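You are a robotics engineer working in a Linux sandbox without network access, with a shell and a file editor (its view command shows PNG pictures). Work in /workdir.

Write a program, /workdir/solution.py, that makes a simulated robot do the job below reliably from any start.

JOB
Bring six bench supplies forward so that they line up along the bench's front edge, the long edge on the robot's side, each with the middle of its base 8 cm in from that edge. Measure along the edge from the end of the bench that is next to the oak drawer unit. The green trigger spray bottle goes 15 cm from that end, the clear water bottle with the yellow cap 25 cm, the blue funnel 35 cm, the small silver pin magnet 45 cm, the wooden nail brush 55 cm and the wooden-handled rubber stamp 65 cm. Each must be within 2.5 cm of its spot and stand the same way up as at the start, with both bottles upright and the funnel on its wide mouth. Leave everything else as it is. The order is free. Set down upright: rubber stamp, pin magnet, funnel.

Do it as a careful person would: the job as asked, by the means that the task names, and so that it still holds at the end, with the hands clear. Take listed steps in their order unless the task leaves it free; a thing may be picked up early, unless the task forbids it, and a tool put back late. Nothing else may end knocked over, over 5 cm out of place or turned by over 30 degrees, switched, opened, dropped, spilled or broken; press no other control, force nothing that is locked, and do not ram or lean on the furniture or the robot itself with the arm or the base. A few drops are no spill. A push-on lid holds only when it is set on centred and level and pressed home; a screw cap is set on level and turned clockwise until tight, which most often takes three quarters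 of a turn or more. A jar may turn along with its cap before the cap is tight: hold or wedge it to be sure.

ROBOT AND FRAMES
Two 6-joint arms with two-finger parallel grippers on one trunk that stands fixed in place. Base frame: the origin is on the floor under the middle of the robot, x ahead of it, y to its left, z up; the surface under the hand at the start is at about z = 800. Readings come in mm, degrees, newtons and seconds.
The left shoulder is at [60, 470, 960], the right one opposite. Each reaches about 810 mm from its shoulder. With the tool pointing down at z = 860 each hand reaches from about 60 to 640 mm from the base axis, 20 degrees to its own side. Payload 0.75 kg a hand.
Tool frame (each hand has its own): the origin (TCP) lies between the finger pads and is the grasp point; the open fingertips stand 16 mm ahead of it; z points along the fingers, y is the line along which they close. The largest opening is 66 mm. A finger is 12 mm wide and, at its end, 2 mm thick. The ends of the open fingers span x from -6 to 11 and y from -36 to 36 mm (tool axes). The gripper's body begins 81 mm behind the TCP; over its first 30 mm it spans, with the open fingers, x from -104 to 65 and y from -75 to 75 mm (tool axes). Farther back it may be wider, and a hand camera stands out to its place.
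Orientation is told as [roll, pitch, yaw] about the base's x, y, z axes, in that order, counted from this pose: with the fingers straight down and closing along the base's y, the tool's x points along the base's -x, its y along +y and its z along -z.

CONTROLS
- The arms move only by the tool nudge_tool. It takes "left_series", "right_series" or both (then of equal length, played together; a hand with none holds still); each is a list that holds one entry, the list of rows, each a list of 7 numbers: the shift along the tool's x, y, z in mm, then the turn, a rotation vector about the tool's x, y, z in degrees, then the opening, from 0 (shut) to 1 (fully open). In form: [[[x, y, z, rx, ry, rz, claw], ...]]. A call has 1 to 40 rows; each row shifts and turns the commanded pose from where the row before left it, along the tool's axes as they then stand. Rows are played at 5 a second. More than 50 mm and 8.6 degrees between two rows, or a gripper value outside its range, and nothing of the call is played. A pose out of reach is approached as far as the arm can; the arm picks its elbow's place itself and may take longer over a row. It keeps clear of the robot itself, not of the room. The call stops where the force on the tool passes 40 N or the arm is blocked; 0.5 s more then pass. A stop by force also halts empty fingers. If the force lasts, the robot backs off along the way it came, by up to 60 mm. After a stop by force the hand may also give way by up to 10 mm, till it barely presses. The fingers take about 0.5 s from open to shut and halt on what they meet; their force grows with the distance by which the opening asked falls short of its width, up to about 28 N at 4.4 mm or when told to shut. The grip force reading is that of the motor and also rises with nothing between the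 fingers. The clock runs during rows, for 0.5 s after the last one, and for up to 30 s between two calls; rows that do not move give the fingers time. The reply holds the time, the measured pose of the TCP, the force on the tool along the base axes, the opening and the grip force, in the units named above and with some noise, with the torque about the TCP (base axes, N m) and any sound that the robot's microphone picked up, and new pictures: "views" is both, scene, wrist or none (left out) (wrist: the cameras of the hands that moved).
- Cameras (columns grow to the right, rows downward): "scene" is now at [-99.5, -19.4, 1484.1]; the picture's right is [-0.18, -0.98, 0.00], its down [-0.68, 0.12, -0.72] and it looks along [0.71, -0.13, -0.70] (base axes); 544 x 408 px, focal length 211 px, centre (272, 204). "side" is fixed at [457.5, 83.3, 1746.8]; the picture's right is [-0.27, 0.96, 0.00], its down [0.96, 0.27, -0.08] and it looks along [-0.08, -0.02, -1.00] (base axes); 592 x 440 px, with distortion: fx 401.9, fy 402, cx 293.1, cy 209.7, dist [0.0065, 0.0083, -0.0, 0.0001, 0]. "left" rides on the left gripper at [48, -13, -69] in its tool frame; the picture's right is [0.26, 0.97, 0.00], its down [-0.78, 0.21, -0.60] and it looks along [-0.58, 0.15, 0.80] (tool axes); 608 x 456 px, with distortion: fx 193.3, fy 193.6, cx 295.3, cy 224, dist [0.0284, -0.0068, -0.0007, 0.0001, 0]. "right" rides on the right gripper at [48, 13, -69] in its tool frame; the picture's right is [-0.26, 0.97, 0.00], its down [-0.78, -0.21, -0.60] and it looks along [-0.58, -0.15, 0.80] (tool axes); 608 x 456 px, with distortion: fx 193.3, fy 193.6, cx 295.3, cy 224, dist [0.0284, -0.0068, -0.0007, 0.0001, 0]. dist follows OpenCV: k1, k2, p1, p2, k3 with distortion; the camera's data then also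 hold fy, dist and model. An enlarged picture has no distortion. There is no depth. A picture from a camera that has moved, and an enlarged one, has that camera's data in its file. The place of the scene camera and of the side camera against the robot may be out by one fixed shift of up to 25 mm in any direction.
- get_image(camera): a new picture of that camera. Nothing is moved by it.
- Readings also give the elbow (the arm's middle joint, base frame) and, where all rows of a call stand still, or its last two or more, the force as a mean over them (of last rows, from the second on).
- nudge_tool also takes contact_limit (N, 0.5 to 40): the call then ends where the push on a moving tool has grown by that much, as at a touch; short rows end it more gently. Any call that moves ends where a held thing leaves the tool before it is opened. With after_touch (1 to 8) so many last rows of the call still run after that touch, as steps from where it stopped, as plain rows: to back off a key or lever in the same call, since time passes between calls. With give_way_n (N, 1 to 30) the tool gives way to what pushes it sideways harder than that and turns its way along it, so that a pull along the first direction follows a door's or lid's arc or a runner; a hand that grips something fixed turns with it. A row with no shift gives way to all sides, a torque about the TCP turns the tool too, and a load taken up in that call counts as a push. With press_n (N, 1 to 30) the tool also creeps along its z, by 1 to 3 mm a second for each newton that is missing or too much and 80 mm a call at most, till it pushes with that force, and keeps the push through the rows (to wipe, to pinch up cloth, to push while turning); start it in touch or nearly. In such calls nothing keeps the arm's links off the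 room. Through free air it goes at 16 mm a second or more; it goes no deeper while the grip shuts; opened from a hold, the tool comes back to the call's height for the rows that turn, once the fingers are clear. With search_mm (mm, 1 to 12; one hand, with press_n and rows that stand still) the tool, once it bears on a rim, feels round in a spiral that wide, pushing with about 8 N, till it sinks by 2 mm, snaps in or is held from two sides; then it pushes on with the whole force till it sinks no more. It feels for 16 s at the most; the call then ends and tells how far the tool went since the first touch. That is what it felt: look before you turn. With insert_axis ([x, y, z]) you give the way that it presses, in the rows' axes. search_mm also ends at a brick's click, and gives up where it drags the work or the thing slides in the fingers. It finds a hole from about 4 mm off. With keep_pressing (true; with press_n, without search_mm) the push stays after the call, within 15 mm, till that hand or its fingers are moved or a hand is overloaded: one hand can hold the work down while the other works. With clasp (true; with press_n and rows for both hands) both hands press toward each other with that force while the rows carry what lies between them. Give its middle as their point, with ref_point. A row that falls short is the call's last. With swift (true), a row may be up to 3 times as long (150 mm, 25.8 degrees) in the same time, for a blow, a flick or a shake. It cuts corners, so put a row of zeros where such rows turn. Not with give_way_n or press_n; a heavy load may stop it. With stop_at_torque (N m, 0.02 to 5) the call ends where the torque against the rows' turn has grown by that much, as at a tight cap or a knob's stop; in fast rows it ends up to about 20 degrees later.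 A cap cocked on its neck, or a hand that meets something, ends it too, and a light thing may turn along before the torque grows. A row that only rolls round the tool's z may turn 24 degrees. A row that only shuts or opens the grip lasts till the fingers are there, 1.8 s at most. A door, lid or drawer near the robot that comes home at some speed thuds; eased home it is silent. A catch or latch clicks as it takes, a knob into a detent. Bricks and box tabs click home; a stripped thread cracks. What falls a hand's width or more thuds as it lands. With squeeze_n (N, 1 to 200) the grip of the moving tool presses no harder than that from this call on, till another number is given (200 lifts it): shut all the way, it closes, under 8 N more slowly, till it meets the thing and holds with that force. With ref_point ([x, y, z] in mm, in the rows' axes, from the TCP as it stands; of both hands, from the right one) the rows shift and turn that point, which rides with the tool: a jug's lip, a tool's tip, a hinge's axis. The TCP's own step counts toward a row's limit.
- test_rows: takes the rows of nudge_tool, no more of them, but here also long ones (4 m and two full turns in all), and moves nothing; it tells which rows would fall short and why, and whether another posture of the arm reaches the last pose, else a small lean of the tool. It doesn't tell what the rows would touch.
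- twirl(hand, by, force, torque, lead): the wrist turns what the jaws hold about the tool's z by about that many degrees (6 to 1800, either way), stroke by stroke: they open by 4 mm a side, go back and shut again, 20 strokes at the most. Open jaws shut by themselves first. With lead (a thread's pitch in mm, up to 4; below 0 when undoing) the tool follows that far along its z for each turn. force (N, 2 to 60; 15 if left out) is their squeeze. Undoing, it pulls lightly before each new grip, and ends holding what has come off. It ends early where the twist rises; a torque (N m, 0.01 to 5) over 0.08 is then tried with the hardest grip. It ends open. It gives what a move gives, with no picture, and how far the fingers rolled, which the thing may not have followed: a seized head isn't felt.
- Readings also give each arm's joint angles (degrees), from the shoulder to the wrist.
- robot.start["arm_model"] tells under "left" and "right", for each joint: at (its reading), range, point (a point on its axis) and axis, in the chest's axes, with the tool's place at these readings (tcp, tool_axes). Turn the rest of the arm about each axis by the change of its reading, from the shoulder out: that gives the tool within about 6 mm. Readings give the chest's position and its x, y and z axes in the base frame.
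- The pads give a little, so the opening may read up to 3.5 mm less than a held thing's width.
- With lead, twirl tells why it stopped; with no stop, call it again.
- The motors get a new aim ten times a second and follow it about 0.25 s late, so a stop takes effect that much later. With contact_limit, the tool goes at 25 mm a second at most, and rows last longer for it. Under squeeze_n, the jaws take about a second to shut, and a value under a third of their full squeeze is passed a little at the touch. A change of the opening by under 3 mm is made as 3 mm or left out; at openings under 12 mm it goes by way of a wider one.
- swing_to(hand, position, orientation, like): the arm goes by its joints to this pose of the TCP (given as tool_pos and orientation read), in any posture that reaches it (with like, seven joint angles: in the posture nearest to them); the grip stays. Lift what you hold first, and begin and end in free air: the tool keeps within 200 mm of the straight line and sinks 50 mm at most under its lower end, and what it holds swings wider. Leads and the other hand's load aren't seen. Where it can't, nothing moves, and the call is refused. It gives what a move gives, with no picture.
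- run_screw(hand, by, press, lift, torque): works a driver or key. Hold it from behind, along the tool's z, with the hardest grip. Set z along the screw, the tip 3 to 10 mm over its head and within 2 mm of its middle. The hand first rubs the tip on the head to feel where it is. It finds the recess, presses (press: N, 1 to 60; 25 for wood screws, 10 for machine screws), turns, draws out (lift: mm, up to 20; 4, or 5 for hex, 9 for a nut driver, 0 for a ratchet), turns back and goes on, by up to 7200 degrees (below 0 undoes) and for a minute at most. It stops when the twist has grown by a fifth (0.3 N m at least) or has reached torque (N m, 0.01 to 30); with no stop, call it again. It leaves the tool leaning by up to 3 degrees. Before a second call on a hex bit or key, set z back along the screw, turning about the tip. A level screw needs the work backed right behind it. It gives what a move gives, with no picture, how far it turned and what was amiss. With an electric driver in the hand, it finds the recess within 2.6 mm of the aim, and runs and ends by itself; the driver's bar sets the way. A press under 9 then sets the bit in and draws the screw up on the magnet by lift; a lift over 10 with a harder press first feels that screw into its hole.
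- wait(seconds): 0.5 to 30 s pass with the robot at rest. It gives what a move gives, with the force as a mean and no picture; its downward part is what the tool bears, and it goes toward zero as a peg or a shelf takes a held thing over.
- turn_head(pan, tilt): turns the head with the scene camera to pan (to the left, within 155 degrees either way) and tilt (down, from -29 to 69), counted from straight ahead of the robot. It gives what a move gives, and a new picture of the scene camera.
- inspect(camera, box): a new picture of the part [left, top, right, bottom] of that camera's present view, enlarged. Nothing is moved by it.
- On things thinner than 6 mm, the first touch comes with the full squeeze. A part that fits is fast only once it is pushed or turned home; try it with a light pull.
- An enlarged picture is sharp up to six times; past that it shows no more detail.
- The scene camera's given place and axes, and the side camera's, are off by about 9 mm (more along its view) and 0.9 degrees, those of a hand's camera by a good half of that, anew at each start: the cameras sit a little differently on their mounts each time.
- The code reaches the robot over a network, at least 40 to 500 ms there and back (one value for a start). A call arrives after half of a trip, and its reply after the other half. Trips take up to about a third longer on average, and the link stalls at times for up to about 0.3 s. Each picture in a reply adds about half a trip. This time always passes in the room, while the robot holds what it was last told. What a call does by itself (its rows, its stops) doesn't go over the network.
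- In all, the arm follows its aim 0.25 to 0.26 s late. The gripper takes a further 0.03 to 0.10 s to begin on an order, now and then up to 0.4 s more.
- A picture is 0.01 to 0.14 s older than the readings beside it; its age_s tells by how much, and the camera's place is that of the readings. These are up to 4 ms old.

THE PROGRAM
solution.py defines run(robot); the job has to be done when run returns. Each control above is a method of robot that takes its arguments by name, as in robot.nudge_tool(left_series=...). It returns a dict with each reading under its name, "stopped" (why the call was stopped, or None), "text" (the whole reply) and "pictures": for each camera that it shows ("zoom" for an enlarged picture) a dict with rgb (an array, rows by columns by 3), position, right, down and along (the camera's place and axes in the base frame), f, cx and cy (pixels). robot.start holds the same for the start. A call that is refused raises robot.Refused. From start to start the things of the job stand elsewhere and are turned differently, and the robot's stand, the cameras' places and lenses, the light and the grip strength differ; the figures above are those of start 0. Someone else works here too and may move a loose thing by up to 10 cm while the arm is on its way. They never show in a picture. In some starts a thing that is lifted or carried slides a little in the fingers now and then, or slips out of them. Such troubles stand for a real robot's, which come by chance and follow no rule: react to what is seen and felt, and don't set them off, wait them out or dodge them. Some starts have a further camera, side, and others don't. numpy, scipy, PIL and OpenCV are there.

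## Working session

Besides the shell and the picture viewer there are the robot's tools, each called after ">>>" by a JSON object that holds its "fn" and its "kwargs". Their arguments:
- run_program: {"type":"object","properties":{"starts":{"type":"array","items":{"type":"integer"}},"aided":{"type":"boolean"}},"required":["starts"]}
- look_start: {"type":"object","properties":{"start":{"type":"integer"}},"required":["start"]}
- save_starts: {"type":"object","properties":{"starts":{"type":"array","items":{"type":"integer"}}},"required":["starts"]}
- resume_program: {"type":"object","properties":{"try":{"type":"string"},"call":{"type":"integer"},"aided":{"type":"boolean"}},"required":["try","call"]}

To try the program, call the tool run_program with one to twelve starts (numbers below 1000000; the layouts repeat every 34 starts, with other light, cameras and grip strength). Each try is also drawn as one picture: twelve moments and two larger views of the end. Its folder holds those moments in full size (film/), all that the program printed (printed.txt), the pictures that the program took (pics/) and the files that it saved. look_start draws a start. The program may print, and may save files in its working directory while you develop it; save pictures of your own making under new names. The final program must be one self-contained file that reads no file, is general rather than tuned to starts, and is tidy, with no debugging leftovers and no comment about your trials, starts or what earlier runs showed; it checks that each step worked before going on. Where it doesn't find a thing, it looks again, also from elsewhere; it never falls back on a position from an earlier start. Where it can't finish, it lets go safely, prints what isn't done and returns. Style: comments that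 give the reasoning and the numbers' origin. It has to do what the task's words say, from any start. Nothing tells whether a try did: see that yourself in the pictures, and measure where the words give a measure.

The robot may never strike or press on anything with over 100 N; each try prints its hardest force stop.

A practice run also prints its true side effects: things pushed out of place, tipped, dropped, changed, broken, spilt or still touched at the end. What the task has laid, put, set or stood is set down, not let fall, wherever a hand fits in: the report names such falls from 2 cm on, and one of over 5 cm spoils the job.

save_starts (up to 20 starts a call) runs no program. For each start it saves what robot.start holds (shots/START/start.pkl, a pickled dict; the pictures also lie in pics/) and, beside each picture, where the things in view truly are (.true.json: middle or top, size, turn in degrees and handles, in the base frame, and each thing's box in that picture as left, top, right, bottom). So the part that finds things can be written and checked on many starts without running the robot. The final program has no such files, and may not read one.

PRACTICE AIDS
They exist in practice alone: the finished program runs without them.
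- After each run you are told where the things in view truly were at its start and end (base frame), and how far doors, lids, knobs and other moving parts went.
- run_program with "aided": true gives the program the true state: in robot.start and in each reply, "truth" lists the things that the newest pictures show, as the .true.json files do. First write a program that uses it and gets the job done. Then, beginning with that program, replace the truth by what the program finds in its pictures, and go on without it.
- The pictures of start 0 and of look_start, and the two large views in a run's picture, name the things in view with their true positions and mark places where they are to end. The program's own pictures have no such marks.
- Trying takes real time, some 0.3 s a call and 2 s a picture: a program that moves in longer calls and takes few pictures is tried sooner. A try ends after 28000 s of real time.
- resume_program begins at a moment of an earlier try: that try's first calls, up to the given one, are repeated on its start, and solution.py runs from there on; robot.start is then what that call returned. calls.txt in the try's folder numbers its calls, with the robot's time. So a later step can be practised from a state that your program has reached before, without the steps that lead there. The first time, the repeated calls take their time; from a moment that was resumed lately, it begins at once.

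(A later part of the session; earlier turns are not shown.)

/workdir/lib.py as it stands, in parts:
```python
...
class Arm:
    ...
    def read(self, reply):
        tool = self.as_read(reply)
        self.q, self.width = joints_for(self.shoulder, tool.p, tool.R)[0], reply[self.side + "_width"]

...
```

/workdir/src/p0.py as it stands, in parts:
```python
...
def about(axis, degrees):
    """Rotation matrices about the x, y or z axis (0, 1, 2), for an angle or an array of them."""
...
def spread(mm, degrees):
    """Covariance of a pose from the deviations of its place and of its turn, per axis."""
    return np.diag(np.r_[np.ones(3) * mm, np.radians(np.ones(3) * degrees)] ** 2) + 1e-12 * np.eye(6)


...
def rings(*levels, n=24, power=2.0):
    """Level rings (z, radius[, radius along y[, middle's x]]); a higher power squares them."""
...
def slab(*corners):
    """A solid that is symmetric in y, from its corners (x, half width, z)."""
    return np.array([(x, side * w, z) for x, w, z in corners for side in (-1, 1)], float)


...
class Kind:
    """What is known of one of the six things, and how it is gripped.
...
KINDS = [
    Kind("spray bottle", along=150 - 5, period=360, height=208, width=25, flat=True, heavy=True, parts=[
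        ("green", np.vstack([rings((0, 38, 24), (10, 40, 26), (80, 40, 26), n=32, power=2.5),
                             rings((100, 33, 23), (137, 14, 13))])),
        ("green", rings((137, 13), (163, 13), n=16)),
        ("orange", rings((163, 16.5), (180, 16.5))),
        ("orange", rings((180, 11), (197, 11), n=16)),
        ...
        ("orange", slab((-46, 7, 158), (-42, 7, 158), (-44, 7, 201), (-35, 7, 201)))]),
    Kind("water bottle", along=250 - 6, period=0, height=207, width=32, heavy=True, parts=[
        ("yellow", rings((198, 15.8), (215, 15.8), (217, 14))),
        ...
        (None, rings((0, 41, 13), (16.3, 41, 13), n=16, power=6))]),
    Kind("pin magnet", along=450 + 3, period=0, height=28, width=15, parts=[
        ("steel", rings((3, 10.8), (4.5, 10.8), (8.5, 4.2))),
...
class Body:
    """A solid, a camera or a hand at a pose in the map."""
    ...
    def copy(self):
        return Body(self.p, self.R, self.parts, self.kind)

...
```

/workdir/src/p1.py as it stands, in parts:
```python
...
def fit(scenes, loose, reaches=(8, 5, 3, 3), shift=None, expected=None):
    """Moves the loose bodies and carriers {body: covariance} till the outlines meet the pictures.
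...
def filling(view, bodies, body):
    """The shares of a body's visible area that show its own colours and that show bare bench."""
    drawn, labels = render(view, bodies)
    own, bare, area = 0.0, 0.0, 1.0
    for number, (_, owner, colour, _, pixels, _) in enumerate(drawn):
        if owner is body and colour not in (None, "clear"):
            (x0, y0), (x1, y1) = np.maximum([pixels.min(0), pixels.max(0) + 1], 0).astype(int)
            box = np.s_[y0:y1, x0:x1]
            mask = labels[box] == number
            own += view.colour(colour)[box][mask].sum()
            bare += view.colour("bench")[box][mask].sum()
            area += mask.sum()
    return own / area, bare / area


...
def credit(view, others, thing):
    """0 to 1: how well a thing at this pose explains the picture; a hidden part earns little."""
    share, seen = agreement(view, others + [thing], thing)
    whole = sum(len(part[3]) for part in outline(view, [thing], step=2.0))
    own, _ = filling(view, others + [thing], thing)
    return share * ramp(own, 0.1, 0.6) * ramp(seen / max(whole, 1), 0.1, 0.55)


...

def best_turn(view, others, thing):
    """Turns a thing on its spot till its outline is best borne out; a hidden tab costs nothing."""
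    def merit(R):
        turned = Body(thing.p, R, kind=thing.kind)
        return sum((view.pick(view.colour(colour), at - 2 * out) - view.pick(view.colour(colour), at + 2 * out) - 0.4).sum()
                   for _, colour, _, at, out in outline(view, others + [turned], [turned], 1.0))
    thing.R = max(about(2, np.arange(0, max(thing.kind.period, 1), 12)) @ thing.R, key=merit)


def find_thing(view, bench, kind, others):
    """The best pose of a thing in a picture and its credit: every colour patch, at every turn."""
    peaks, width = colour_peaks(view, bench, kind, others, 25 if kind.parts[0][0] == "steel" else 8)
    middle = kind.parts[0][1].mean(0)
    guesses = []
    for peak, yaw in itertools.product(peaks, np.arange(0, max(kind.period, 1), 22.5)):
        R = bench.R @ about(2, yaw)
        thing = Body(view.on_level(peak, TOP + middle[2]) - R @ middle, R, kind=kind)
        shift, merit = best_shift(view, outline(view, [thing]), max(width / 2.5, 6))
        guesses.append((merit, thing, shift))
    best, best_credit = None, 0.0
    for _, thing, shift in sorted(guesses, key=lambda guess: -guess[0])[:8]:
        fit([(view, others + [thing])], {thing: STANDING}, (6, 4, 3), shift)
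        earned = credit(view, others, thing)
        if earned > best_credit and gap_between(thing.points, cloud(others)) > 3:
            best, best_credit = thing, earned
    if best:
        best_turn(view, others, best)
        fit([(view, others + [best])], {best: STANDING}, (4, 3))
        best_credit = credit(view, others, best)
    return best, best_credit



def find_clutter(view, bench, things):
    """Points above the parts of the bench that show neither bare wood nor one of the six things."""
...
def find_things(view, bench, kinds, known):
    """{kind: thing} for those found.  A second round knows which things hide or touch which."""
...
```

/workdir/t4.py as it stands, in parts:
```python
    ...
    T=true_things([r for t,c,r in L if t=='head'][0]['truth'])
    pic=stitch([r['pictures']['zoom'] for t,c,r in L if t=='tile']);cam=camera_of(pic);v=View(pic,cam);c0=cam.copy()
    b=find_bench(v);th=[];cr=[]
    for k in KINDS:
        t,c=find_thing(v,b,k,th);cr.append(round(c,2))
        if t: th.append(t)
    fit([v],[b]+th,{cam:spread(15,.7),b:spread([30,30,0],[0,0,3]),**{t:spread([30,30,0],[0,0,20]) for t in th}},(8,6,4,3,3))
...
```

```bash
cd /workdir && cat src/p3.py
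```

```text
# ------------------------------------------------------------------ planning
# Costs are near 0 for a roomy, easy move, near 1 for a tight one and NEVER for a collision.

NEVER = 100.0
BACK_OFF = 80.0         # a grip is approached and left along the fingers, from this far
CARRY = 30.0            # above the bench: more than the arm's sag, too little to harm in a fall
TILTS, HEADINGS = np.arange(0, 71, 10.0), np.arange(-180, 180, 10.0)

# The hand as boxes (x from, to, half width, z from, to) in the tool's axes.  They share out the
# span that the robot's description gives, as the pictures of the hand show it.
HAND_BOXES = np.array([(-45, 45, 75, -125, -62), (-108, -40, 28, -150, -78), (33, 65, 32, -100, -53),
                       (-40, 40, 45, -230, -125)], float)
FINGER_BOXES = np.array([(-6, 11, 8, -5, 16), (-14, 18, 21, -30, -5), (-27, 28, 40, -62, -30)], float)
FOREARM_RADIUS = 48.0
PLATFORM = (175.0, 905.0)       # the robot's own deck ends at this x and z


def spot_of(bench, kind):
    return bench.place(np.array([EDGE_IN, kind.along, 0.0]))


def boxes_of(opening):
    return np.vstack([HAND_BOXES, FINGER_BOXES + [0, 0, opening / 2, 0, 0]])


def hand_gap(poses, boxes, points):
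    """The distance between points and the hand's boxes, for each pose."""
    gap = np.full(len(poses), np.inf)
    if len(points):
        R = axes_of(poses).astype(np.float32)
        x, y, z = np.moveaxis(flip(R) @ points.T.astype(np.float32) - flip(R) @ poses[:, :3, None].astype(np.float32), 1, 0)
        for x0, x1, half, z0, z1 in boxes.tolist():
            out = np.maximum(np.maximum(x0 - x, x - x1), 0) ** 2 + np.maximum(abs(y) - half, 0) ** 2
            gap = np.minimum(gap, (out + np.maximum(np.maximum(z0 - z, z - z1), 0) ** 2).min(1))
    return np.sqrt(gap)


def tightness(gap, touch=4.0, roomy=35.0):
    return np.where(gap < touch, NEVER, 3 * ramp(gap, roomy, touch) ** 2)


def strain(arm, poses, heavy=False):
    """The cost of postures that are stretched, near a singularity, or near the bench or the deck."""
    q, stretch = arm.joints(poses, 1)
    # (value, from where it costs, where it is ruled out): the arm is straight at 606 mm, the
    # joints end at 70, 126 and 175 degrees, and a straight wrist cannot be steered.
    limits = [(stretch, 480 if heavy else 540, 598), (stretch, 260, 170), (q[:, 1], 60, 68), (abs(q[:, 3]), 35, 150),
              (q[:, 4], 35, 15), (q[:, 4], 100, 120), (abs(q[:, 5]), 90, 160)]
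    R = axes_of(poses)
    corners = np.array([(x, side * half, z) for x0, x1, half, z0, z1 in HAND_BOXES
                        for x in (x0, x1) for side in (-1, 1) for z in (z0, z1)])
    x, _, z = np.moveaxis(R @ corners.T + poses[:, :3, None], 1, 0)
    limits += [(z.min(1) - TOP, 30, 8), (np.maximum(x - PLATFORM[0], z - PLATFORM[1]).min(1), 35, 8)]
    shares = np.array([ramp(*limit) for limit in limits])
    return np.where(shares.max(0) < 1, 3 * (shares ** 3).sum(0), NEVER)


def crowding(arm, poses, opening, points, roomy=35.0):
    """The cost of the hand or the forearm being near points."""
    gap = hand_gap(poses, boxes_of(opening), points)
    high = points[points[:, 2] > TOP + 90]      # the forearm never comes lower than this
    if len(high):
        joints = chain(arm.shoulder, joints_for(arm.shoulder, poses[:, :3], axes_of(poses))[0])[2]
        along = np.linspace(joints[:, 2], joints[:, 3], 8)
        gap = np.minimum(gap, cKDTree(high).query(along, distance_upper_bound=100)[0].min(0) - FOREARM_RADIUS - 5)
    return tightness(gap, 4, roomy)


def backed_off(poses, distance):
    """Poses drawn back along the fingers, and up if those lie flat."""
    way = -axes_of(poses)[..., 2] + UP * ramp(poses[..., 4:], 30, 70) * 0.4
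    return poses + np.concatenate([way * distance, 0 * way[..., :2]], -1)


def on_approach(cost, poses):
    """The worst of a cost on the last stretch to each pose."""
    return np.max([cost(backed_off(poses, distance)) for distance in (0, BACK_OFF / 2, BACK_OFF)], 0)


def all_grips(kind, place):
    """Every pose that has the gripped part of a thing at a place, by tilt and heading."""
    tilt, heading = np.meshgrid(TILTS, HEADINGS, indexing="ij")
    return np.c_[np.tile(place + UP * kind.height, (tilt.size, 1)), heading.ravel(), tilt.ravel()]


def askew(thing, heading):
    """By how much closing fingers turn a flat thing into line with them."""
    return wrap(2 * (heading - thing.yaw)) / 2 if thing.kind.flat else 0 * heading


def route(start, end, cost, bend):
    """The best of many smooth curves between two poses, as (cost, poses).

    Their two control points scatter by bend; shorter curves are tried first.
    """
    t = np.linspace(0, 1, 28)[:, None]
    chance = np.random.default_rng(0)
    pulls = chance.normal(size=(2, 300, 1, 5)) * bend * np.linspace(0, 1, 300)[:, None, None]
    pulls[..., 2] = abs(pulls[..., 2])
    curves = start + (end - start) * t + 3 * t * (1 - t) * ((1 - t) * pulls[0] + t * pulls[1])
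    detours = np.linalg.norm(np.diff(curves, axis=1), axis=2).sum(1) / 500
    ends = cost(np.array([start, end])).max()
    best = NEVER, curves[0]
    for batch in np.argsort(detours).reshape(-1, 10):
        # A look at a few poses of each curve rules out most of them.
        costs = cost(curves[batch, 4::6].reshape(-1, 5)).reshape(len(batch), -1)
        batch = batch[detours[batch] + costs.max(1).clip(ends) + costs.mean(1) < best[0] - 0.1]
        if not len(batch):
            continue
        costs = cost(curves[batch].reshape(-1, 5)).reshape(len(batch), -1)
        totals = detours[batch] + costs.max(1) + costs.mean(1)
        if totals.min() < best[0]:
            best = totals.min(), curves[batch[totals.argmin()]]
    return best


def free_route(arm, start, end, opening, points):
    """A way for the empty hand.  It keeps above the bottles where it can: things may be moved."""
    def cost(poses):
        low = ramp(poses[:, 2], TOP + 290, TOP + 150)
        return strain(arm, poses) + crowding(arm, poses, opening, points, 60) + 2 * low
    return route(start, end, cost, np.array([120, 120, 200, 15, 10]))


def carrying_route(arm, start, end, load, points, clutter):
    """A way for a load (its points in the tool's axes), as low over the bench as can be."""
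    trees = cKDTree(points), cKDTree(clutter)

    def cost(poses):
        carried = load @ flip(axes_of(poses)) + poses[:, None, :3]
        gap, stray = (tree.query(carried, distance_upper_bound=45)[0].min(1) for tree in trees)
        return (strain(arm, poses) + crowding(arm, poses, 30, points)
                + tightness(gap, 6, 45) + tightness(stray, 6, 30).clip(0, 4))

    best = NEVER, None
    for height, risk in ((CARRY, 0), (115, 8), (265, 16)):      # over nothing, small things, all
        if best[0] > risk:
            rise = np.linspace(CARRY / 3, height, 8)[:, None] * np.eye(5)[2]
            total, way = route(start + rise[-1], end + rise[-1], cost, np.array([200, 200, 0, 20, 0]))
            total += risk + cost(np.vstack([start + rise, end + rise])).max() / 2
            best = (total, way) if total < min(best[0], NEVER / 2) else best
    return best


class Site:
    """The costs of having a thing in the fingers at one place, by arm, tilt and heading."""

    def __init__(self, arms, thing, clutter, as_it_stands):
        self.arms, self.thing, self.poses = arms, thing, all_grips(thing.kind, thing.p)
        own = 0.5 * ((self.poses[:, 4] - 25) / 40) ** 2       # a little tilt shows the camera more
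        if as_it_stands:
            # The grip has some five times the torque that it takes to turn a bottle on the bench.
            off = abs(askew(thing, self.poses[:, 3]))
            own += np.where(off > 26, NEVER, 1.5 * (off / 26) ** 2)
            own += tightness(hand_gap(self.poses, HAND_BOXES, thing.points), 3, 15)
        self.base = np.array([own + on_approach(lambda poses: strain(arm, poses, thing.kind.heavy), self.poses) for arm in arms])
        self.base += self.near(clutter).clip(0, 3)
        self.known = {}

    def near(self, points):
        cost = np.zeros_like(self.base)
        close = points[np.linalg.norm(points[:, :2] - self.thing.p[:2], axis=1) < 330]
        for arm, row, possible in zip(self.arms, cost, self.base < NEVER):
            if possible.any() and len(close):
                row[possible] = on_approach(lambda poses: crowding(arm, poses, self.thing.kind.opening, close),
                                            self.poses[possible])
        return cost

    def among(self, others):
        """The costs as [arm, tilt, heading], and the cost of the thing itself standing here."""
        for other in others:
            if other not in self.known:
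                self.known[other] = self.near(other.points), gap_between(self.thing.points, other.points)
        hand = self.base + sum(self.known[other][0] for other in others)
        gap = min([np.inf] + [self.known[other][1] for other in others])
        return hand.reshape(len(self.arms), len(TILTS), -1), float(tightness(gap, 8, 16))


Move = collections.namedtuple("Move", "cost arm thing place grip way_in way_over")


class Planner:
    """Chooses the next move, with the moves after it in mind."""

    DETOUR = 9.0        # the cost of setting a thing down on the way and gripping it anew

    def __init__(self, arms, bench, things, unfinished, clutter):
        self.arms, self.bench, self.things, self.clutter = arms, bench, things, clutter
        self.unfinished = frozenset(unfinished)
        # Till its grip is chosen, a thing is taken to end with its long side across the row.
        self.ends = {thing: Body(spot_of(bench, thing.kind), bench.R, kind=thing.kind) for thing in unfinished}
        self.sites = {thing: (Site(arms, thing, clutter, True), Site(arms, end, clutter, False))
                      for thing, end in self.ends.items()}
        self.totals = {frozenset(): 0.0}

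    def others(self, thing, left):
        """The other things as they stand when only some are left to be moved."""
        return [other if other in left else self.ends.get(other, other) for other in self.things if other is not thing]

    def step(self, thing, left):
        """The cost of moving this thing next and then the rest of those left, in their best order."""
        (take, _), (put, spot) = (site.among(self.others(thing, left)) for site in self.sites[thing])
        own = min((take.min(2) + put.min(2)).min() + spot, take.min() + self.DETOUR)
        rest = left - {thing}
        if rest not in self.totals:
            self.totals[rest] = min(self.step(other, rest) for other in rest)
        return own + self.totals[rest]

    def next_move(self):
        moves = []
        for thing in sorted(self.unfinished, key=lambda thing: self.step(thing, self.unfinished)):
            later = self.totals[self.unfinished - {thing}]
            if all(self.step(thing, self.unfinished) + 1 < total for total, _ in moves):
                move = self.move_to(thing, self.sites[thing][1])
                moves += [(move.cost + later, move)] if move else []
        # Rather than force a tight move, a thing is set aside; it costs a move more.
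        for thing in sorted(self.unfinished, key=lambda thing: self.step(thing, self.unfinished)):
            later = self.totals[self.unfinished - {thing}] + self.DETOUR
            if all(later + 1 < total for total, _ in moves):
                move = self.move_aside(thing)
                moves += [(move.cost + later, move)] if move else []
        return min(moves, key=lambda entry: entry[0])[1] if moves else None

    def move_to(self, thing, site):
        """The best way to bring a thing to a site, or None.

        A thing has to keep its tilt to stay upright, so only the heading changes on the way.
        """
        others = self.others(thing, self.unfinished)
        points, neighbours = cloud(others), cloud(others + self.others(thing, frozenset()))
        take, put = self.sites[thing][0].among(others)[0], site.among(others)[0]
        # The room that the thing has at the site, now and in the end, for each turn that it may get.
        tree, standing = cKDTree(points), cKDTree(neighbours)
        turned = thing.kind.skin @ flip(about(2, HEADINGS)) + site.thing.p
        room = (tightness(tree.query(turned, distance_upper_bound=50)[0].min(1), 8, 16)
                + tightness(standing.query(turned, distance_upper_bound=50)[0].min(1), 8, 45).clip(0, 4) / 2)
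        swing = wrap(HEADINGS - HEADINGS[:, None])
        yaws = (thing.yaw + askew(thing, HEADINGS))[:, None] + swing
        costs = (take[..., None] + put[..., None, :] + (swing / 120) ** 2
                 + room[np.round((yaws + 180) / 10).astype(int) % len(HEADINGS)])
        best = None
        choices = costs.reshape(-1, len(HEADINGS) ** 2)
        for choice in np.argsort(choices.min(1))[:4]:
            cost = choices[choice].min()
            if cost >= (best.cost - 1.5 if best else NEVER):
                break
            arm, tilt = self.arms[choice // len(TILTS)], TILTS[choice % len(TILTS)]
            first, last = divmod(choices[choice].argmin(), len(HEADINGS))
            lift = UP * thing.kind.height
            grip = np.r_[thing.p + lift, HEADINGS[first], tilt]
            release = np.r_[site.thing.p + lift, HEADINGS[first] + swing[first, last], tilt]
            load = (thin(thing.points, 20) - grip[:3]) @ axes_of(grip)
            over, way_over = carrying_route(arm, grip, release, load, points, self.clutter)
            if over < NEVER and (best is None or cost + over < best.cost):
                into, way_in = free_route(arm, arm.rest, backed_off(grip, BACK_OFF), thing.kind.opening, cloud(self.things))
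                if into < NEVER:
                    best = Move(cost + over, arm, thing, site.thing.p, grip, way_in, way_over)
        return best

    def move_aside(self, thing):
        """A move to a free place that blocks no spot and from which the thing's own is in reach."""
        others = self.others(thing, self.unfinished)
        taken = np.vstack([cloud(others + self.others(thing, frozenset())), self.clutter])[:, :2]
        places = self.bench.place(np.array([(x, y, 0.0) for x in range(80, 400, 35) for y in range(100, 800, 35)]))
        room = cKDTree(taken).query(places[:, :2])[0] - np.linalg.norm(thing.kind.skin[:, :2], axis=1).max()
        places = places[(room > 15) & (np.linalg.norm(places - thing.p, axis=1) > 60)]
        take = self.sites[thing][0].among(others)[0].min(2)
        put = self.sites[thing][1].base.reshape(len(self.arms), len(TILTS), -1).min(2)
        costs = []
        for place in places:
            here = np.array([strain(arm, all_grips(thing.kind, place), thing.kind.heavy) for arm in self.arms])
            here = here.reshape(len(self.arms), len(TILTS), -1).min(2)
            way = np.linalg.norm(place - thing.p) + np.linalg.norm(place - self.ends[thing].p)
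            costs.append((take + here).min() + (here + put).min() + way / 500)
        moves = [self.move_to(thing, Site(self.arms, Body(places[k], thing.R, kind=thing.kind), self.clutter, False))
                 for k in np.argsort(costs)[:5] if costs[k] < NEVER]
        return min(filter(None, moves), key=lambda move: move.cost, default=None)
```

```bash
cd /workdir && cat src/p4.py src/dev.py build.py sm.sh
```

```text
# ------------------------------------------------------------------ the job

# Corners of the room in which the arms can work, with the height of a bottle at its far side.
WORKROOM = np.array([(190, -440, TOP), (190, 520, TOP), (780, 560, TOP), (780, -420, TOP),
                     (720, -330, TOP + 230), (720, 150, TOP + 230)])
# Poses of the left hand, above the bottles, from which its camera overlooks the bench.
OUTLOOKS = np.array([(400, 210, 1105, -30, 25), (540, 380, 1105, -35, 35), (430, 40, 1105, -20, 35)], float)
GOOD_ENOUGH = 15.0      # from the aimed spot: 25 allowed, less 6 given way, less the map's error
MOST_MOVES = 20


class Job:
    def __init__(self, robot):
        self.robot = robot
        self.arms = [Arm(robot, "left"), Arm(robot, "right")]
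        self.bench, self.things, self.bare, self.clutter = None, {}, {}, np.zeros((1, 3))
        self.plain = None       # the head camera's whole view, at the place that the robot tells
        self.head = None        # that camera in the map

    # -------------------------------------------------------------- the head's map

    def bodies(self, *without):
        return [self.bench] + [thing for thing in self.things.values() if thing not in without]

    def enlarged(self, camera, plain, points, zoom):
        """One picture of points that a plain view shows, from tiles that overlap a little."""
        pixels = plain.project(points)[0].clip(0, plain.size)
        tile, low = plain.size // zoom, pixels.min(0)
        counts = np.ceil((pixels.max(0) - low - 4) / (tile - 4)).clip(1).astype(int)
        low = np.minimum(low, plain.size - 4 - counts * (tile - 4)).clip(0).astype(int)
        corners = [low + (tile - 4) * step for step in np.ndindex(*counts)]
        return stitch([self.robot.inspect(camera=camera, box=[*corner.tolist(), *(corner + tile).tolist()])["pictures"]["zoom"]
                       for corner in corners])

    def head_view(self, zoom):
        return View(self.enlarged("scene", self.plain, WORKROOM, zoom), self.head)

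    def first_survey(self):
        """Finds the bench; the known sizes of the things then correct the head camera's place."""
        for pan in (5, -15, 25):
            picture = self.robot.turn_head(pan=pan, tilt=48)["pictures"]["scene"]
            self.plain, self.head = View(picture, camera_of(picture)), camera_of(picture)
            view = self.head_view(4)
            self.bench = find_bench(view)
            if self.bench and agreement(view, [self.bench], self.bench)[0] > 0.4:
                break
        else:
            raise Trouble("the bench's corner by the drawer unit was not found")
        self.search(view, KINDS)
        loose = {body: spread([30, 30, 0], [0, 0, 20]) for body in self.bodies()}
        fit([(view, self.bodies())], {self.head: spread(15, 0.7), **loose}, (8, 6, 4, 3, 3))
        self.survey(view)

    def search(self, view, kinds):
        known = [thing for kind, thing in self.things.items() if kind not in kinds]
        self.things.update(find_things(view, self.bench, kinds, known))

    def survey(self, view=None):
        """Brings the map up to date, with both arms at rest."""
        view = view or self.head_view(4)
        doubtful = [kind for kind in KINDS if kind not in self.things]
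        for kind, thing in list(self.things.items()):
            seen, others = thing.copy(), self.bodies(thing)
            shift = best_shift(view, outline(view, others + [seen], [seen]), 14)[0]
            fit([(view, others + [seen])], {seen: spread([6, 6, 0], [0, 0, 10])}, (6, 4, 3), shift)
            if credit(view, others, seen) > 0.45:
                self.things[kind] = seen
                continue
            doubtful.append(kind)
            if filling(view, self.bodies(), thing)[1] > 0.5:       # gone, not merely hidden
                del self.things[kind]
        self.search(view, [kind for kind in KINDS if kind in doubtful])
        self.bare = {kind: filling(view, self.bodies(), thing)[1] for kind, thing in self.things.items()}
        self.clutter = find_clutter(view, self.bench, self.bodies()[1:])

    def check_still(self):
        """Raises Trouble if bare bench shows where a thing stood.  An arm can only hide it."""
        view = self.head_view(2)
        for kind, thing in self.things.items():
            if filling(view, self.bodies(), thing)[1] > self.bare.get(kind, 1) + 0.4:
                raise Trouble(f"the {kind.name} has been moved")

    # -------------------------------------------------------------- the hands' cameras

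    def look(self, arm, target=None, first=False):
        """Finds the hand in the map, and with it the target or the thing held.  Returns the view."""
        picture = arm.picture()
        riders = fingers(arm.width)
        if arm.held:
            self.check_grip(arm)
            fit([(View(picture, arm.mount, riders=[arm.mount.own_axes(rider) for rider in riders]), [arm.held])],
                {arm.held: spread([3, 1, 3], [1.5, 4, 3])}, (12, 8, 5, 3))
            riders.append(arm.held)
        doubt = arm.misreading.come_to(arm.q)
        believed, bodies = arm.tool, [body.copy() for body in self.bodies(target)] + ([target] if target else [])
        view = View(picture, arm.tool, arm.mount, riders)
        tool, camera = view.carrier, view.camera
        # At the first look the picture may be shifted and rolled by up to three deviations.
        trials = []
        for roll in np.arange(-9, 10, 3) if first else (0,):
            twist = turn(camera.R[:, 2] * np.radians(roll))
            tool.p, tool.R = camera.p + twist @ (believed.p - camera.p), twist @ believed.R
            trials.append((*best_shift(view, outline(view, bodies), 45 if first else 18), tool.p, tool.R))
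        shift, _, tool.p, tool.R = max(trials, key=lambda trial: trial[1])
        loose = {body: spread([3, 3, 0], [0, 0, 4]) for body in bodies[1:]}
        remaining = fit([(view, bodies)], {tool: doubt, **loose}, (14, 10, 7, 5, 3, 3), shift, {tool: believed})
        if target and credit(view, bodies[:-1], target) < 0.25:
            raise Trouble(f"the {target.kind.name} is not where it was")
        arm.misreading.learn(tool.offset_from(believed), remaining[tool])
        return view

    def overlook(self, arm, outlook, first=False):
        """Looks over the bench from above, also for things that the head has not found."""
        arm.go(outlook * [1, arm.outward, 1, arm.outward, 1], 30)
        view = self.look(arm, first=first)
        self.search(view, [kind for kind in KINDS if kind not in self.things])
        arm.go(arm.rest, 30)

    # -------------------------------------------------------------- one move

    def check_grip(self, arm):
        """The pads give by up to 3.5 mm; a grip a little off the planned height adds some more."""
        kind = arm.held.kind
        if not 0.5 * kind.width < arm.width < kind.width + 8:
            raise Trouble(f"the fingers do not hold the {kind.name} as planned ({arm.width:.0f} mm)")

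    def take(self, move):
        arm, thing, kind = move.arm, move.thing, move.thing.kind
        arm.open_to(kind.opening)
        descent = max(np.flatnonzero(move.way_in[:, 2] > TOP + 270).max(), 1)
        arm.follow(move.way_in[:descent + 1], 30)
        self.check_still()
        if descent + 1 < len(move.way_in):
            arm.follow(move.way_in[descent:], 20)
        for distance, within in ((BACK_OFF, 5), (35, 3), (0, 1.5)):
            for _ in range(3):
                arm.go(backed_off(np.r_[thing.p + UP * kind.height, move.grip[3:]], distance), 8)
                arm.settle(within)
                self.look(arm, thing)
                arm.pose = backed_off(np.r_[thing.p + UP * kind.height, move.grip[3:]], distance)
                if arm.miss() < 2 * within + 2:
                    break
            arm.settle(within)
        arm.open_to(0, squeeze_n=kind.squeeze)
        # Closing has centred the thing between the fingers, and turned a flat one into line.
        thing.R = about(2, askew(thing, arm.pose[3])) @ thing.R
        arm.held = arm.tool.own_axes(self.things.pop(kind))
        arm.held.p[1] -= arm.held.place(UP * kind.height)[1]
        self.check_grip(arm)

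    def bring(self, move):
        arm = move.arm
        arm.go(np.r_[arm.pose[:2], move.way_over[0, 2:]], 8)
        arm.settle(4)
        self.look(arm)
        self.check_still()
        arm.follow(move.way_over, 18)
        for _ in range(3):
            arm.settle(3)
            self.look(arm)
            base = arm.tool.carry(arm.held).p
            arm.pose = np.r_[arm.tool.p + move.place + UP * CARRY - base, arm.pose[3:]]
            if arm.miss() < 6:
                break
            arm.go(arm.pose, 8)
        arm.settle(2)
        self.check_grip(arm)

    def set_down(self, arm):
        """Lowers the thing held till the bench takes it over, so that the soft arm stays behind."""
        height = arm.tool.carry(arm.held).points[:, 2].min() - TOP
        pose = np.r_[arm.pose[:2], arm.tool.p[2] - height, arm.pose[3:]]
        down = -np.eye(5)[2]
        arm.go(pose - 8 * down, 6)
        arm.settle(2)
        for depth in (2, 5, 8, 11):
            arm.go(pose + depth * down, 3, learn=False)
            if arm.tool.p[2] - arm.pose[2] > 3:
                break
        arm.pose[2] = arm.tool.p[2]

    def let_go(self, arm):
        thing = arm.tool.carry(arm.held)
        self.things[thing.kind] = Body([*thing.p[:2], TOP], about(2, thing.yaw), kind=thing.kind)
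        arm.held = None
        arm.open_to(thing.kind.opening, squeeze_n=200)

    def withdraw(self, arm):
        if arm.pose[2] < TOP + 270:
            arm.go(backed_off(arm.pose, BACK_OFF), 10)
        arm.follow(free_route(arm, arm.pose, arm.rest, arm.opening, cloud(self.things.values()))[1], 28)

    def carry_out(self, move):
        arm = move.arm
        try:
            self.take(move)
            self.bring(move)
        except Trouble as trouble:
            print(f"Looking again: {trouble}."[:110])
            arm.pose = arm.true_pose()
        if arm.held:
            if arm.width > 3:
                self.set_down(arm)
            self.let_go(arm)
        self.withdraw(arm)

    # -------------------------------------------------------------- the whole

    def off_spot(self, thing):
        return np.linalg.norm(thing.p - spot_of(self.bench, thing.kind))

    def unfinished(self):
        return [thing for thing in self.things.values() if self.off_spot(thing) > GOOD_ENOUGH]

    def work(self):
        for arm in self.arms:
            # Up first, above the bottles, and a little toward the shoulder to stay in reach.
            inward = (arm.shoulder - arm.pose[:3])[:2] * 0.04
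            arm.go(np.r_[arm.pose[:2] + inward, max(arm.pose[2], TOP + 285), 0, 0], 15)
            arm.go(arm.rest, 30)
            arm.find_mount()
        self.first_survey()
        for arm in self.arms:
            self.overlook(arm, OUTLOOKS[0], first=True)
        outlooks = [(arm, outlook) for outlook in OUTLOOKS[::-1] for arm in self.arms]
        for _ in range(MOST_MOVES):
            unfinished = self.unfinished()
            move = Planner(self.arms, self.bench, list(self.things.values()), unfinished, self.clutter).next_move()
            if move:
                self.carry_out(move)
                self.survey()
            elif len(self.things) < len(KINDS) and outlooks:
                self.overlook(*outlooks.pop(0))
            else:
                break

    def report(self):
        for kind in KINDS:
            if kind not in self.things:
                print(f"Not done: the {kind.name} was not found standing on the bench.")
            elif self.things[kind] in self.unfinished():
                print(f"Not done: the {kind.name} is {self.off_spot(self.things[kind]):.0f} mm from its spot.")


def run(robot):
    job = Job(robot)
    try:
        job.work()
    except (Trouble, robot.Refused) as trouble:
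        print(f"Stopped: {trouble}.")
    job.report()


# ================================================================== development hooks
import pickle, time, traceback
_LOG, _TXT, _TRUTH = [], [], {}
_TN = {'trigger spray bottle':'spray bottle','water bottle':'water bottle','funnel':'funnel','nail brush':'nail brush','rubber stamp':'rubber stamp','steel pin magnet':'pin magnet'}
np.set_printoptions(precision=1, suppress=True, linewidth=200)
def _say(*a):
    _TXT.append(' '.join(str(x) for x in a))
    with open(_OUT, 'a') as f: f.write(_TXT[-1] + '\n')
_OUT = 'dev.txt'
def _slim(r):
    r = dict(r); r.pop('arm_model', None)
    if r.get('pictures'):
        r['pictures'] = {k: dict(p, rgb=None) for k, p in r['pictures'].items()}
    return r
class _Spy:
    def __init__(s, robot): s.robot, s.start, s.Refused = robot, robot.start, robot.Refused; _LOG.append(('start', {}, _slim(robot.start))); s.t = 0
    def __getattr__(s, name):
        def call(**kw):
            r = getattr(s.robot, name)(**kw); _LOG.append((name, kw, _slim(r))); s.t = r.get('time', s.t)
            for t in r.get('truth') or []: _TRUTH[_TN.get(t['name'], t['name'])] = t
            if r.get('stopped') or 'out of reach' in r['text'] or 'sound' in r['text']: _say('!! call', len(_LOG) - 1, r.get('stopped'), [l for l in r['text'].split('\n') if 'reach' in l or 'sound' in l])
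            return r
        return call
def _wrap(cls, name, after=None, before=None):
    f = getattr(cls, name)
    def g(self, *a, **k):
        st = before(self, *a, **k) if before else None
        try: out = f(self, *a, **k)
        except Trouble as e: _say('   TROUBLE in', name, e); raise
        if after: after(self, st, out, *a, **k)
        return out
    setattr(cls, name, g)
def _true(name):
    t, b = _TRUTH.get(name), _TRUTH.get('laminate bench')
    if t and b: return np.array(t['centre'][:2]) + about(2, t['yaw'])[:2, 0] * {'funnel': -10, 'spray bottle': 9.5}.get(name, 0) - np.array(b['centre'][:2]) + [540, 1100]
def _surveyed(job, st, out, *a):
    txt = []
    for k in KINDS:
        t = job.things.get(k)
        if t is None: txt.append(k.name[:5] + ' MISSING'); continue
        l = job.bench.own_axes(t).p[:2]; tr = _true(k.name)
        txt.append('%s %s%s' % (k.name[:5], l.round().astype(int), '' if tr is None else ' e%s' % (l - tr).round().astype(int)))
    _say('survey@%d' % (len(_LOG) - 1), ' '.join(txt), 'clutter', len(job.clutter))
def _looked(job, st, view, arm, target=None, first=False):
    d = arm.tool.offset_from(st[0]); T = target or None
    bs = job.bodies(); sh = [agreement(view, bs, b) for b in bs]
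    _say('  look@%d' % (len(_LOG) - 1), arm.side[0], 'd', d[:3], np.degrees(d[3:]), 'agree', ' '.join('%.1f' % s if n > 10 else '-' for s, n in sh),
         ('target d%s cr%.2f' % ((T.p - st[1])[:2], credit(view, job.bodies(T), T))) if T else '',
         ('held d%s lean%.1f z%.1f w%.1f true %s' % (arm.held.p - st[1], arm.tool.carry(arm.held).lean, arm.tool.carry(arm.held).p[2] - TOP, arm.width, _held(job, arm))) if arm.held else '')
    _VIEWS.append((len(_LOG) - 1, view.carrier.p, view.carrier.R, arm.mount.p, arm.mount.R, arm.width, [(b.kind and b.kind.name, b.p, b.R) for b in bs], arm.held and (arm.held.kind.name, arm.held.p, arm.held.R), arm.q))
def _held(job, arm):
    n = arm.held.kind.name; t = _TRUTH.get(n)
    if t and _true(n) is not None: return 'e%s z%.1f lean%s' % (job.bench.own_axes(arm.tool.carry(arm.held)).p[:2] - _true(n), t['foot_top_z'][0] - TOP, t['tilt'])
_VIEWS = []
_wrap(Job, 'survey', _surveyed)
_wrap(Job, 'look', _looked, lambda job, arm, target=None, first=False: (arm.tool, (target or arm.held or ORIGIN).p.copy()))
_wrap(Job, 'carry_out', None, lambda job, m: _say('MOVE@%d t%.0f' % (len(_LOG) - 1, job.robot.t), m.thing.kind.name, m.arm.side, m.grip, '->', m.way_over[-1], 'cost %.1f' % m.cost))
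_wrap(Job, 'take', lambda job, st, out, m: _say('  gripped w', m.arm.width, 'miss', m.arm.tool.p - m.arm.pose[:3]))
_wrap(Job, 'set_down', lambda job, st, out, arm: _say('  down@%d' % (len(_LOG) - 1), 'z %.1f' % (arm.tool.carry(arm.held).points[:, 2].min() - TOP), 'calls', len(_LOG) - st), lambda job, arm: len(_LOG))
_wrap(Arm, 'find_mount', lambda arm, st, out: _say('mount', arm.side, arm.mount.offset_from(st) * [1, 1, 1, 57, 57, 57]), lambda arm: arm.mount.copy())
_wrap(Arm, 'settle', lambda arm, st, out, w: _say('     settle %.1f: %.1f -> %.1f in %d' % (w, st[0], arm.miss(), len(_LOG) - st[1])) if len(_LOG) > st[1] else None, lambda arm, w: (arm.miss(), len(_LOG)))
_DRIVES = []
_wrap(Arm, 'drive', lambda arm, st, out, path, learn=True: _DRIVES.append((len(_LOG) - 1, arm.side, st, path, arm.q, joints_for(arm.shoulder, arm.command.p, arm.command.R)[0], arm.sense.copy(), arm.held and arm.held.kind.name, learn)), lambda arm, *a, **k: arm.q)
_run = run
def run(robot):
    import resource
    try: resource.setrlimit(resource.RLIMIT_DATA, (1500 << 20,) * 2)
    except Exception as e: _say('no limit', e)
    spy = _Spy(robot); t0 = time.time()
    try: _run(spy)
    except Exception: _say(traceback.format_exc()); print(traceback.format_exc()[-400:])
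    finally:
        _say('END t', spy.t, 'calls', len(_LOG), 'real %.0f' % (time.time() - t0), 'rss', resource.getrusage(0).ru_maxrss >> 10)
        pickle.dump((_LOG, _VIEWS), open('log.pkl', 'wb')); pickle.dump(_DRIVES, open('drives.pkl', 'wb'))
import sys,glob
s=''.join(open(f).read() for f in sorted(glob.glob('src/p[0-9].py')))
open('lib.py','w').write(s)
if len(sys.argv)>1: open('solution.py','w').write(s+(open('src/dev.py').read() if sys.argv[1]=='dev' else ''))
# short summary of runs: sm.sh 009
for d in runs/$1*; do echo "== $d"; grep -E 'MOVE|!!|TROUB|gripped|down@|END|Trace|Error' $d/dev.txt | sed 's/  */ /g; s/\[ /[/g; s/(the readings.*//; s/; the commanded.*//; s/ miss.*//' | awk '/^MOVE/{printf "\n%s %s %s %s", $1,$3,$4,$5; next} {printf " |%s",$0}' | cut -c1-260; echo; grep survey $d/dev.txt | sed -n '1p;$p' | sed 's/  */ /g; s/\[ /[/g'; done
```

```bash
cd /workdir && cat lg.py t8.py t9.py t7.py t6.py; cat t11.py t12.py; ls runs
```

```text
import resource;resource.setrlimit(resource.RLIMIT_DATA,(1500<<20,)*2)
from dv import *
import sys
def load(d):
    f=glob.glob(f'runs/{d}/log.pkl' if '_' in d else f'runs/{d}*/log.pkl')[0];L,V=pickle.load(open(f,'rb'))
    files=sorted([x for x in glob.glob(f[:-7]+'pics/*.png') if '/000_' not in x],key=lambda x:int(x.split('/')[-1].split('_')[0]))
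    for k,a,r in L[1:]:
        for p in (r.get('pictures') or {}).values(): p['file']=files.pop(0) if files else None
    return L,V
def pic(r,k=None):
    p=r['pictures'][k] if k else list(r['pictures'].values())[0]
    return dict(p,rgb=cv2.imread(p['file'])[...,::-1].copy())
def wview(L,V,n):
    _,p,R,mp,mR,w,bs,held,q=[v for v in V if v[0]==n][0]
    B=[Body(p_,R_,kind=K[k]) if k else Body(p_,R_,BENCH) for k,p_,R_ in bs];tool=Body(p,R)
    v=View(pic(L[n][2]),tool,Body(mp,mR));F=[tool.carry(f) for f in fingers(w)]
    if held: B.append(tool.carry(Body(held[1],held[2],kind=K[held[0]])))
    return v,B,F
def show(d,ns,cols=3,scale=1):
    L,V=load(d);ims=[]
    for n in ns:
        v,B,F=wview(L,V,n);ims.append(draw(v,B+F))
    mosaic(ims,cols,'v/a.png',scale,ns)
def qof(r,h):
    j=r[h+'_joint angles'];s=1 if h=='right' else -1
    return np.array([s*j[0],j[1],j[3],s*j[4],j[5],s*j[6]])
if __name__=='__main__': show(sys.argv[1],list(map(int,sys.argv[2:])))
def fpic(f):
    j={k:np.array(v) if isinstance(v,list) else v for k,v in json.load(open(f[:-4]+'.json')).items()};j['rgb']=cv2.imread(f)[...,::-1].copy();return j
def files(d): return sorted([x for x in glob.glob(f'runs/{d}/pics/*.png') if '/000_' not in x],key=lambda x:int(x.split('/')[-1].split('_')[0]))
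def surveys(d):
    """lists of tile files of each 4x survey of a run"""
    out=[];run=[]
    for f in files(d)+['']:
        if 'zoom' in f and 700<json.load(open(f[:-4]+'.json'))['f']<1000: run.append(f)
        elif run: out.append(run);run=[]
    return out
def stitched(fs): return stitch([fpic(f) for f in fs])
def truth0(d):
    import tbl;return true_things(tbl.truth(int(d.split('start')[1])%34).values())
from lg import *
import os
def firsts():
    seen=set()
    for d in sorted(os.listdir('runs')):
        S=surveys(d)
        if not S or d[:3] in('003','004') : continue
        s=int(d.split('start')[1])
        if s in seen: continue
        seen.add(s)
        if d[:3]=='005':
            L=pickle.load(open(f'runs/{d}/log.pkl','rb'));yield d,stitch([r['pictures']['zoom'] for t,c,r in L if t=='tile']),truth0(d)
        else: yield d,stitched(S[0]),truth0(d)
def aligned(p,T):
    """view whose camera is fitted to the true things"""
    v=View(p,camera_of(p));B=[t for n,t in T.items() if n!='bench']
    sh,_=best_shift(v,outline(v,B),45);fit([(v,B)],{v.carrier:spread(15,.8)},(10,8,6,4,3,3),sh);return v,B
if __name__=='__main__':
  for d,p,T in firsts():
    v,B=aligned(p,T);dr,lab=render(v,B);a=v.logs[0]-v.logs[1];b=v.logs[1]-v.logs[2];o=[]
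    for n in('water bottle','nail brush','rubber stamp','pin magnet'):
        m=np.isin(lab,[i for i,x in enumerate(dr) if x[1] is T[n] and x[2]==T[n].parts[0][0]]);m=cv2.erode(m.astype(np.uint8),np.ones((3,3)))>0
        ot=[x for x in B if x is not T[n]]
        o.append('%s a%s b%s g%d ag%.2f f%.2f'%(n[:3],(np.percentile(a[m],[15,85])*100).astype(int),(np.percentile(b[m],[15,85])*100).astype(int),np.exp(np.median(v.logs[1][m]))-10,agreement(v,B,T[n])[0],filling(v,B,T[n])[0]))
    bn=T['bench'];pr=[]
    X=bn.place(np.array([[0,y,z] for z in np.arange(10,-44,-2.) for y in range(30,600,2)]));q,_=v.project(X);l=v.pick(a,q).reshape(27,-1).mean(1);dd=l[:-2]-l[2:]
    print(d[9:],' '.join(o).replace('[ ','[').replace('  ',' '),'edges',8-2*dd[:12].argmax(),8-2*(12+dd[12:].argmax()),(100*l[[0,12,26]]).astype(int))
from t8 import *
def one(d,p,T,false=True):
    t0=time.time();cam=camera_of(p);v=View(p,cam);b=find_bench(v);th=find_things(v,b,KINDS,[]);B=list(th.values())
    fit([(v,[b]+B)],{cam:spread(15,.7),**{t:spread([30,30,0],[0,0,20]) for t in [b]+B}},(8,6,4,3,3));t1=time.time()-t0;o=[]
    for k in KINDS:
        t=th.get(k)
        if not t: o.append(k.name[:3]+' MISSING');continue
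        e=(b.own_axes(t).p-(T[k.name].p-T['bench'].p))[:2]
        o.append('%s %d,%d c%d'%(k.name[:3],*e.round(),100*credit(v,[x for x in B if x is not t],t))+(' f%d'%(100*find_thing(v,b,k,B)[1]) if false else '')+(' YAW%d'%wrap(t.yaw-T[k.name].yaw) if k.period and abs(wrap((t.yaw-T[k.name].yaw)*360/k.period))>20 else ''))
    print(d[9:],'%.1fs'%t1,'b%.2f'%agreement(v,[b]+B,b)[0],'|'.join(o),flush=True)
if __name__=='__main__':
    for d,p,T in firsts():
        if len(sys.argv)<2 or d[:3]>=sys.argv[1]: one(d,p,T)
import resource;resource.setrlimit(resource.RLIMIT_AS,(2500<<20,)*2)
import sys,glob,json,pickle,time,traceback
from lib import *
import lib
d,s=sys.argv[1],int(sys.argv[2])
files=[f for f in sorted(glob.glob(d+'/pics/*.png')) if '/000_' not in f]
class Fake:
    Refused=ValueError
    def __init__(s_):
        s_.start=pickle.load(open(f'shots/{s}/start.pkl','rb'));s_.n=0
        s_.cmd={h:Arm(s_,h).command for h in('left','right')};s_.w={'left':66,'right':66}
    def pic(s_):
        f=files.pop(0);j=json.load(open(f[:-4]+'.json'));j=j.get('camera',j);j={k:np.array(v) if isinstance(v,list) else v for k,v in j.items()}
        j['rgb']=cv2.imread(f)[...,::-1].copy();print(f[-14:],resource.getrusage(0).ru_maxrss>>10,end='; ',flush=True);return j
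    def inspect(s_,**k): return {'pictures':{'zoom':s_.pic()}}
    def turn_head(s_,**k): return {'pictures':{'scene':s_.pic()}}
    def nudge_tool(s_,views,squeeze_n=0,**k):
        (key,v),=k.items();h=key[:-7]
        for r in v[0]: s_.cmd[h]=s_.cmd[h].carry(Body(r[:3],turn(np.radians(r[3:6]))));s_.w[h]=66*r[6]
        c=s_.cmd[h];print(h[0],len(v[0]),c.p.round(),end='; ',flush=True)
        return {'stopped':None,'text':'',h+'_tool_pos':c.p,h+'_orientation':Rotation.from_matrix(c.R*[-1,1,-1]).as_euler('xyz',degrees=True),h+'_width':s_.w[h],'pictures':{h:s_.pic()} if views=='wrist' else {}}
try: run(Fake())
except BaseException: traceback.print_exc()
print(resource.getrusage(0).ru_maxrss>>10)
from dv import *
import tbl,sys
class FR:
    def __init__(s,st): s.start=st
def sim(s,jit=0,seed=0):
    T=true_things(tbl.truth(s).values());st=pickle.load(open(f'shots/{s}/start.pkl','rb'))
    if len(T)<7: return print(s,'incomplete',list(T))
    arms=[Arm(FR(st),h) for h in('left','right')];b=T.pop('bench');th=list(T.values());out=[];t0=time.time()
    if jit:
        rg=np.random.default_rng(seed+s);t=th[rg.integers(6)];p=t.p.copy()
        while 1:
            a=rg.uniform(0,6.3);t.p=p+jit*np.array([np.cos(a),np.sin(a),0])
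            if gap_between(t.points,cloud([o for o in th if o is not t]))>15 and t.p[0]<720: break
        out.append('J:'+t.kind.name[:3])
    for k in range(12):
        un=[t for t in th if np.linalg.norm(t.p-spot_of(b,t.kind))>5]
        if not un: break
        m=Planner(arms,b,th,un,np.zeros((1,3))).next_move()
        if m is None: out.append('STUCK '+str([(t.kind.name,t.p[:2].tolist()) for t in un]));break
        t=m.thing;t.R=about(2,t.yaw+askew(t,m.grip[3])+m.way_over[-1,3]-m.grip[3]);t.p=m.place.copy()
        out.append('%s%s%s t%d %d>%d%s c%.1f'%(t.kind.name.split()[-1][:3] if 'bottle' not in t.kind.name else t.kind.name[:3],'' if np.linalg.norm(t.p-spot_of(b,t.kind))<5 else '*',m.arm.side[0].upper(),m.grip[4],m.grip[3],m.way_over[-1,3],' HIGH' if m.way_over[0,2]-m.grip[2]>50 else '',m.cost))
    print(s,'%.0fs'%(time.time()-t0),'|'.join(out),flush=True)
if __name__=='__main__':
    for s in range(int(sys.argv[1]),int(sys.argv[2])): sim(s,int(sys.argv[3]) if len(sys.argv)>3 else 0)
from t10 import *
ims=[];lab=[]
for d,p,T in firsts():
    s=int(d.split('start')[1])
    if s not in(3,22): continue
    v=View(p,camera_of(p));b=find_bench(v);th=find_things(v,b,KINDS,[]);B=list(th.values())
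    ims.append(crop(v,B,th[K['funnel']],120,2));lab.append(s)
    t=th[K['spray bottle']];u=t.copy();u.p=u.p+[0,0,80];ims.append(crop(v,B,u,80,3));lab.append(s)
    k=K['water bottle'];ot=[x for x in B if x.kind is not k][:1];print(colour_peaks(v,b,k,ot,8),find_thing(v,b,k,ot)[1],v.project(T[k.name].p+[0,0,208])[0])
mosaic(ims,4,'v/a.png',1,lab)
from t8 import *
ims=[]
for d,p,T in firsts():
    s=int(d.split('start')[1])
    if s not in(3,19): continue
    v,B=aligned(p,T);t=T['spray bottle']
    xs=np.arange(-70,50,.2);zs=np.arange(250,140,-.2);X,Z=np.meshgrid(xs,zs)
    side=np.sign(t.own_axes(v.camera).p[1])
    q=v.project(t.place(np.stack([X,0*X+side*11.5,Z],-1)))[0].astype(np.float32)
    im=cv2.remap(v.rgb[...,::-1],q,None,cv2.INTER_CUBIC).copy()
    for x in range(-60,50,10): cv2.line(im,((x+70)*5,0),((x+70)*5,550),(255,0,0),1);cv2.putText(im,str(x),((x+70)*5,12),0,.4,(0,255,255),1)
    for z in range(150,250,10): cv2.line(im,(0,(250-z)*5),(600,(250-z)*5),(255,0,0),1);cv2.putText(im,str(z),(0,(250-z)*5),0,.4,(0,255,255),1)
    ims.append(im);print(t.own_axes(v.camera).p)
mosaic(ims,2,'v/a.png')
003_start0
004_start0
005_start10
005_start19
005_start2
005_start23
005_start3
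005_start8
006_start3
007_start8
008_start3
009_start0
009_start1
009_start22
009_start5
```

```bash
cd /workdir && python3 - <<'E'
import re
s=open('src/p0.py').read()
a=s.index('        ("orange", rings((163, 16.5)');b=s.index('    Kind("water bottle"')
s=s[:a]+'''        ("orange", rings((163, 16.5), (181, 16.5))),
        ("orange", rings((181, 11), (196, 11), n=16)),
        ("white", slab((-45, 11, 204), (-45, 9, 226), (-12, 12, 195), (15, 12, 193), (22, 9, 224), (30, 10, 211))),
        ("white", slab((15, 11, 194), (30, 10, 211), (38, 8, 188), (32, 8, 184))),
        ("orange", slab((-59, 7.5, 208), (-59, 7.5, 223), (-45, 7.5, 208), (-45, 7.5, 223))),
        ("orange", slab((-47, 7, 178), (-40, 7, 178), (-44, 7, 201), (-35, 7, 201))),
        ("orange", slab((-47, 7, 178), (-40, 7, 178), (-44, 7, 157), (-40, 7, 157)))]),
'''+s[b:]
s=s.replace('period=0, height=28, width=15, parts','period=0, height=28, width=15, least=0.6, parts')
open('src/p0.py','w').write(s)
s=open('src/p1.py').read()
a=s.index('def best_turn');b=s.index('def find_thing(')
s=s[:a]+'''def best_turn(view, others, thing):
    """Turns a thing on its spot till it covers most of its own colours and least of any other."""
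    def merit(R):
        turned = Body(thing.p, R, kind=thing.kind)
        own, _, area = filling(view, others + [turned], turned)
        return area * (own - 0.5)
    thing.R = max(about(2, np.arange(0, max(thing.kind.period, 1), 12)) @ thing.R, key=merit)


'''+s[b:]
s=s.replace('''"""The shares of a body's visible area that show its own colours and that show bare bench."""''','''"""The shares of a body's visible area that show its own colours and bare bench; the area."""''')
s=s.replace("return own / area, bare / area\n","return own / area, bare / area, area\n")
s=s.replace("own, _ = filling(view, others + [thing], thing)","own = filling(view, others + [thing], thing)[0]")
s=s.replace("    return best, best_credit\n\n\n\n","    return best, best_credit\n\n\n")
open('src/p1.py','w').write(s)
s=open('t9.py').read()
s=s.replace("""th=find_things(v,b,KINDS,[]);B=list(th.values())
    fit([(v,[b]+B)],{cam:spread(15,.7),**{t:spread([30,30,0],[0,0,20]) for t in [b]+B}},(8,6,4,3,3));""","""c0=cam.copy()
    for _ in range(2):
        th=find_things(v,b,KINDS,[]);B=list(th.values())
        fit([(v,[b]+B)],{cam:spread(15,.7),**{t:spread([30,30,0],[0,0,20]) for t in [b]+B}},(8,6,4,3,3),expected={cam:c0})
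    """)
open('t9.py','w').write(s)
E
python3 build.py && time python3 t9.py
```

```text
10 3.3s b0.92 spr 0,0 c85 f0|wat 0,-1 c86 f14|fun 0,-1 c96 f0|rub 0,-1 c80 f25|nai 0,-1 c92 f58|pin -1,-1 c84 f30
19 4.2s b0.82 spr 0,1 c78 f0|wat 0,1 c85 f17|fun -2,-1 c91 f0|rub -1,-1 c93 f18|nai 0,0 c90 f61|pin -3,-1 c89 f41
23 4.4s b0.92 spr -4,0 c66 f0|wat -2,-1 c77 f11|fun -3,-2 c96 f0|rub -1,-1 c73 f21|nai -1,-1 c92 f52|pin -1,-1 c82 f29
3 4.2s b0.94 spr 1,1 c74 f0|wat 0,1 c88 f9|fun 0,0 c96 f0|rub -1,0 c81 f20|nai 0,0 c91 f64|pin -1,0 c84 f58
8 3.3s b0.92 spr 0,1 c83 f0|wat 0,0 c89 f9|fun 0,0 c92 f0|rub -1,-1 c88 f18|nai 0,0 c94 f64|pin -1,0 c89 f34
0 3.8s b0.82 spr -1,0 c74 f0|wat 0,0 c84 f21|fun -1,0 c93 f0|rub 0,0 c95 f26|nai 0,0 c92 f63|pin 0,0 c90 f62
1 4.7s b0.84 spr -2,0 c79 f0|wat -2,-1 c84 f12|fun -2,-2 c92 f0|rub -1,-1 c95 f33|nai -1,0 c92 f53|pin -1,-1 c90 f69
22 5.4s b0.89 spr -1,-1 c66 f0|wat -1,-2 c89 f19|fun 0,-2 c93 f0|rub 1,0 c88 f28|nai -1,-1 c91 f49|pin -1,0 c88 f48
5 4.7s b0.85 spr 1,2 c78 f0|wat 0,1 c87 f14|fun -1,0 c93 f0|rub -2,-1 c83 f19|nai 0,1 c94 f61|pin 0,0 c77 f24
real	0m45.988s
user	0m48.626s
sys	0m0.248s
```

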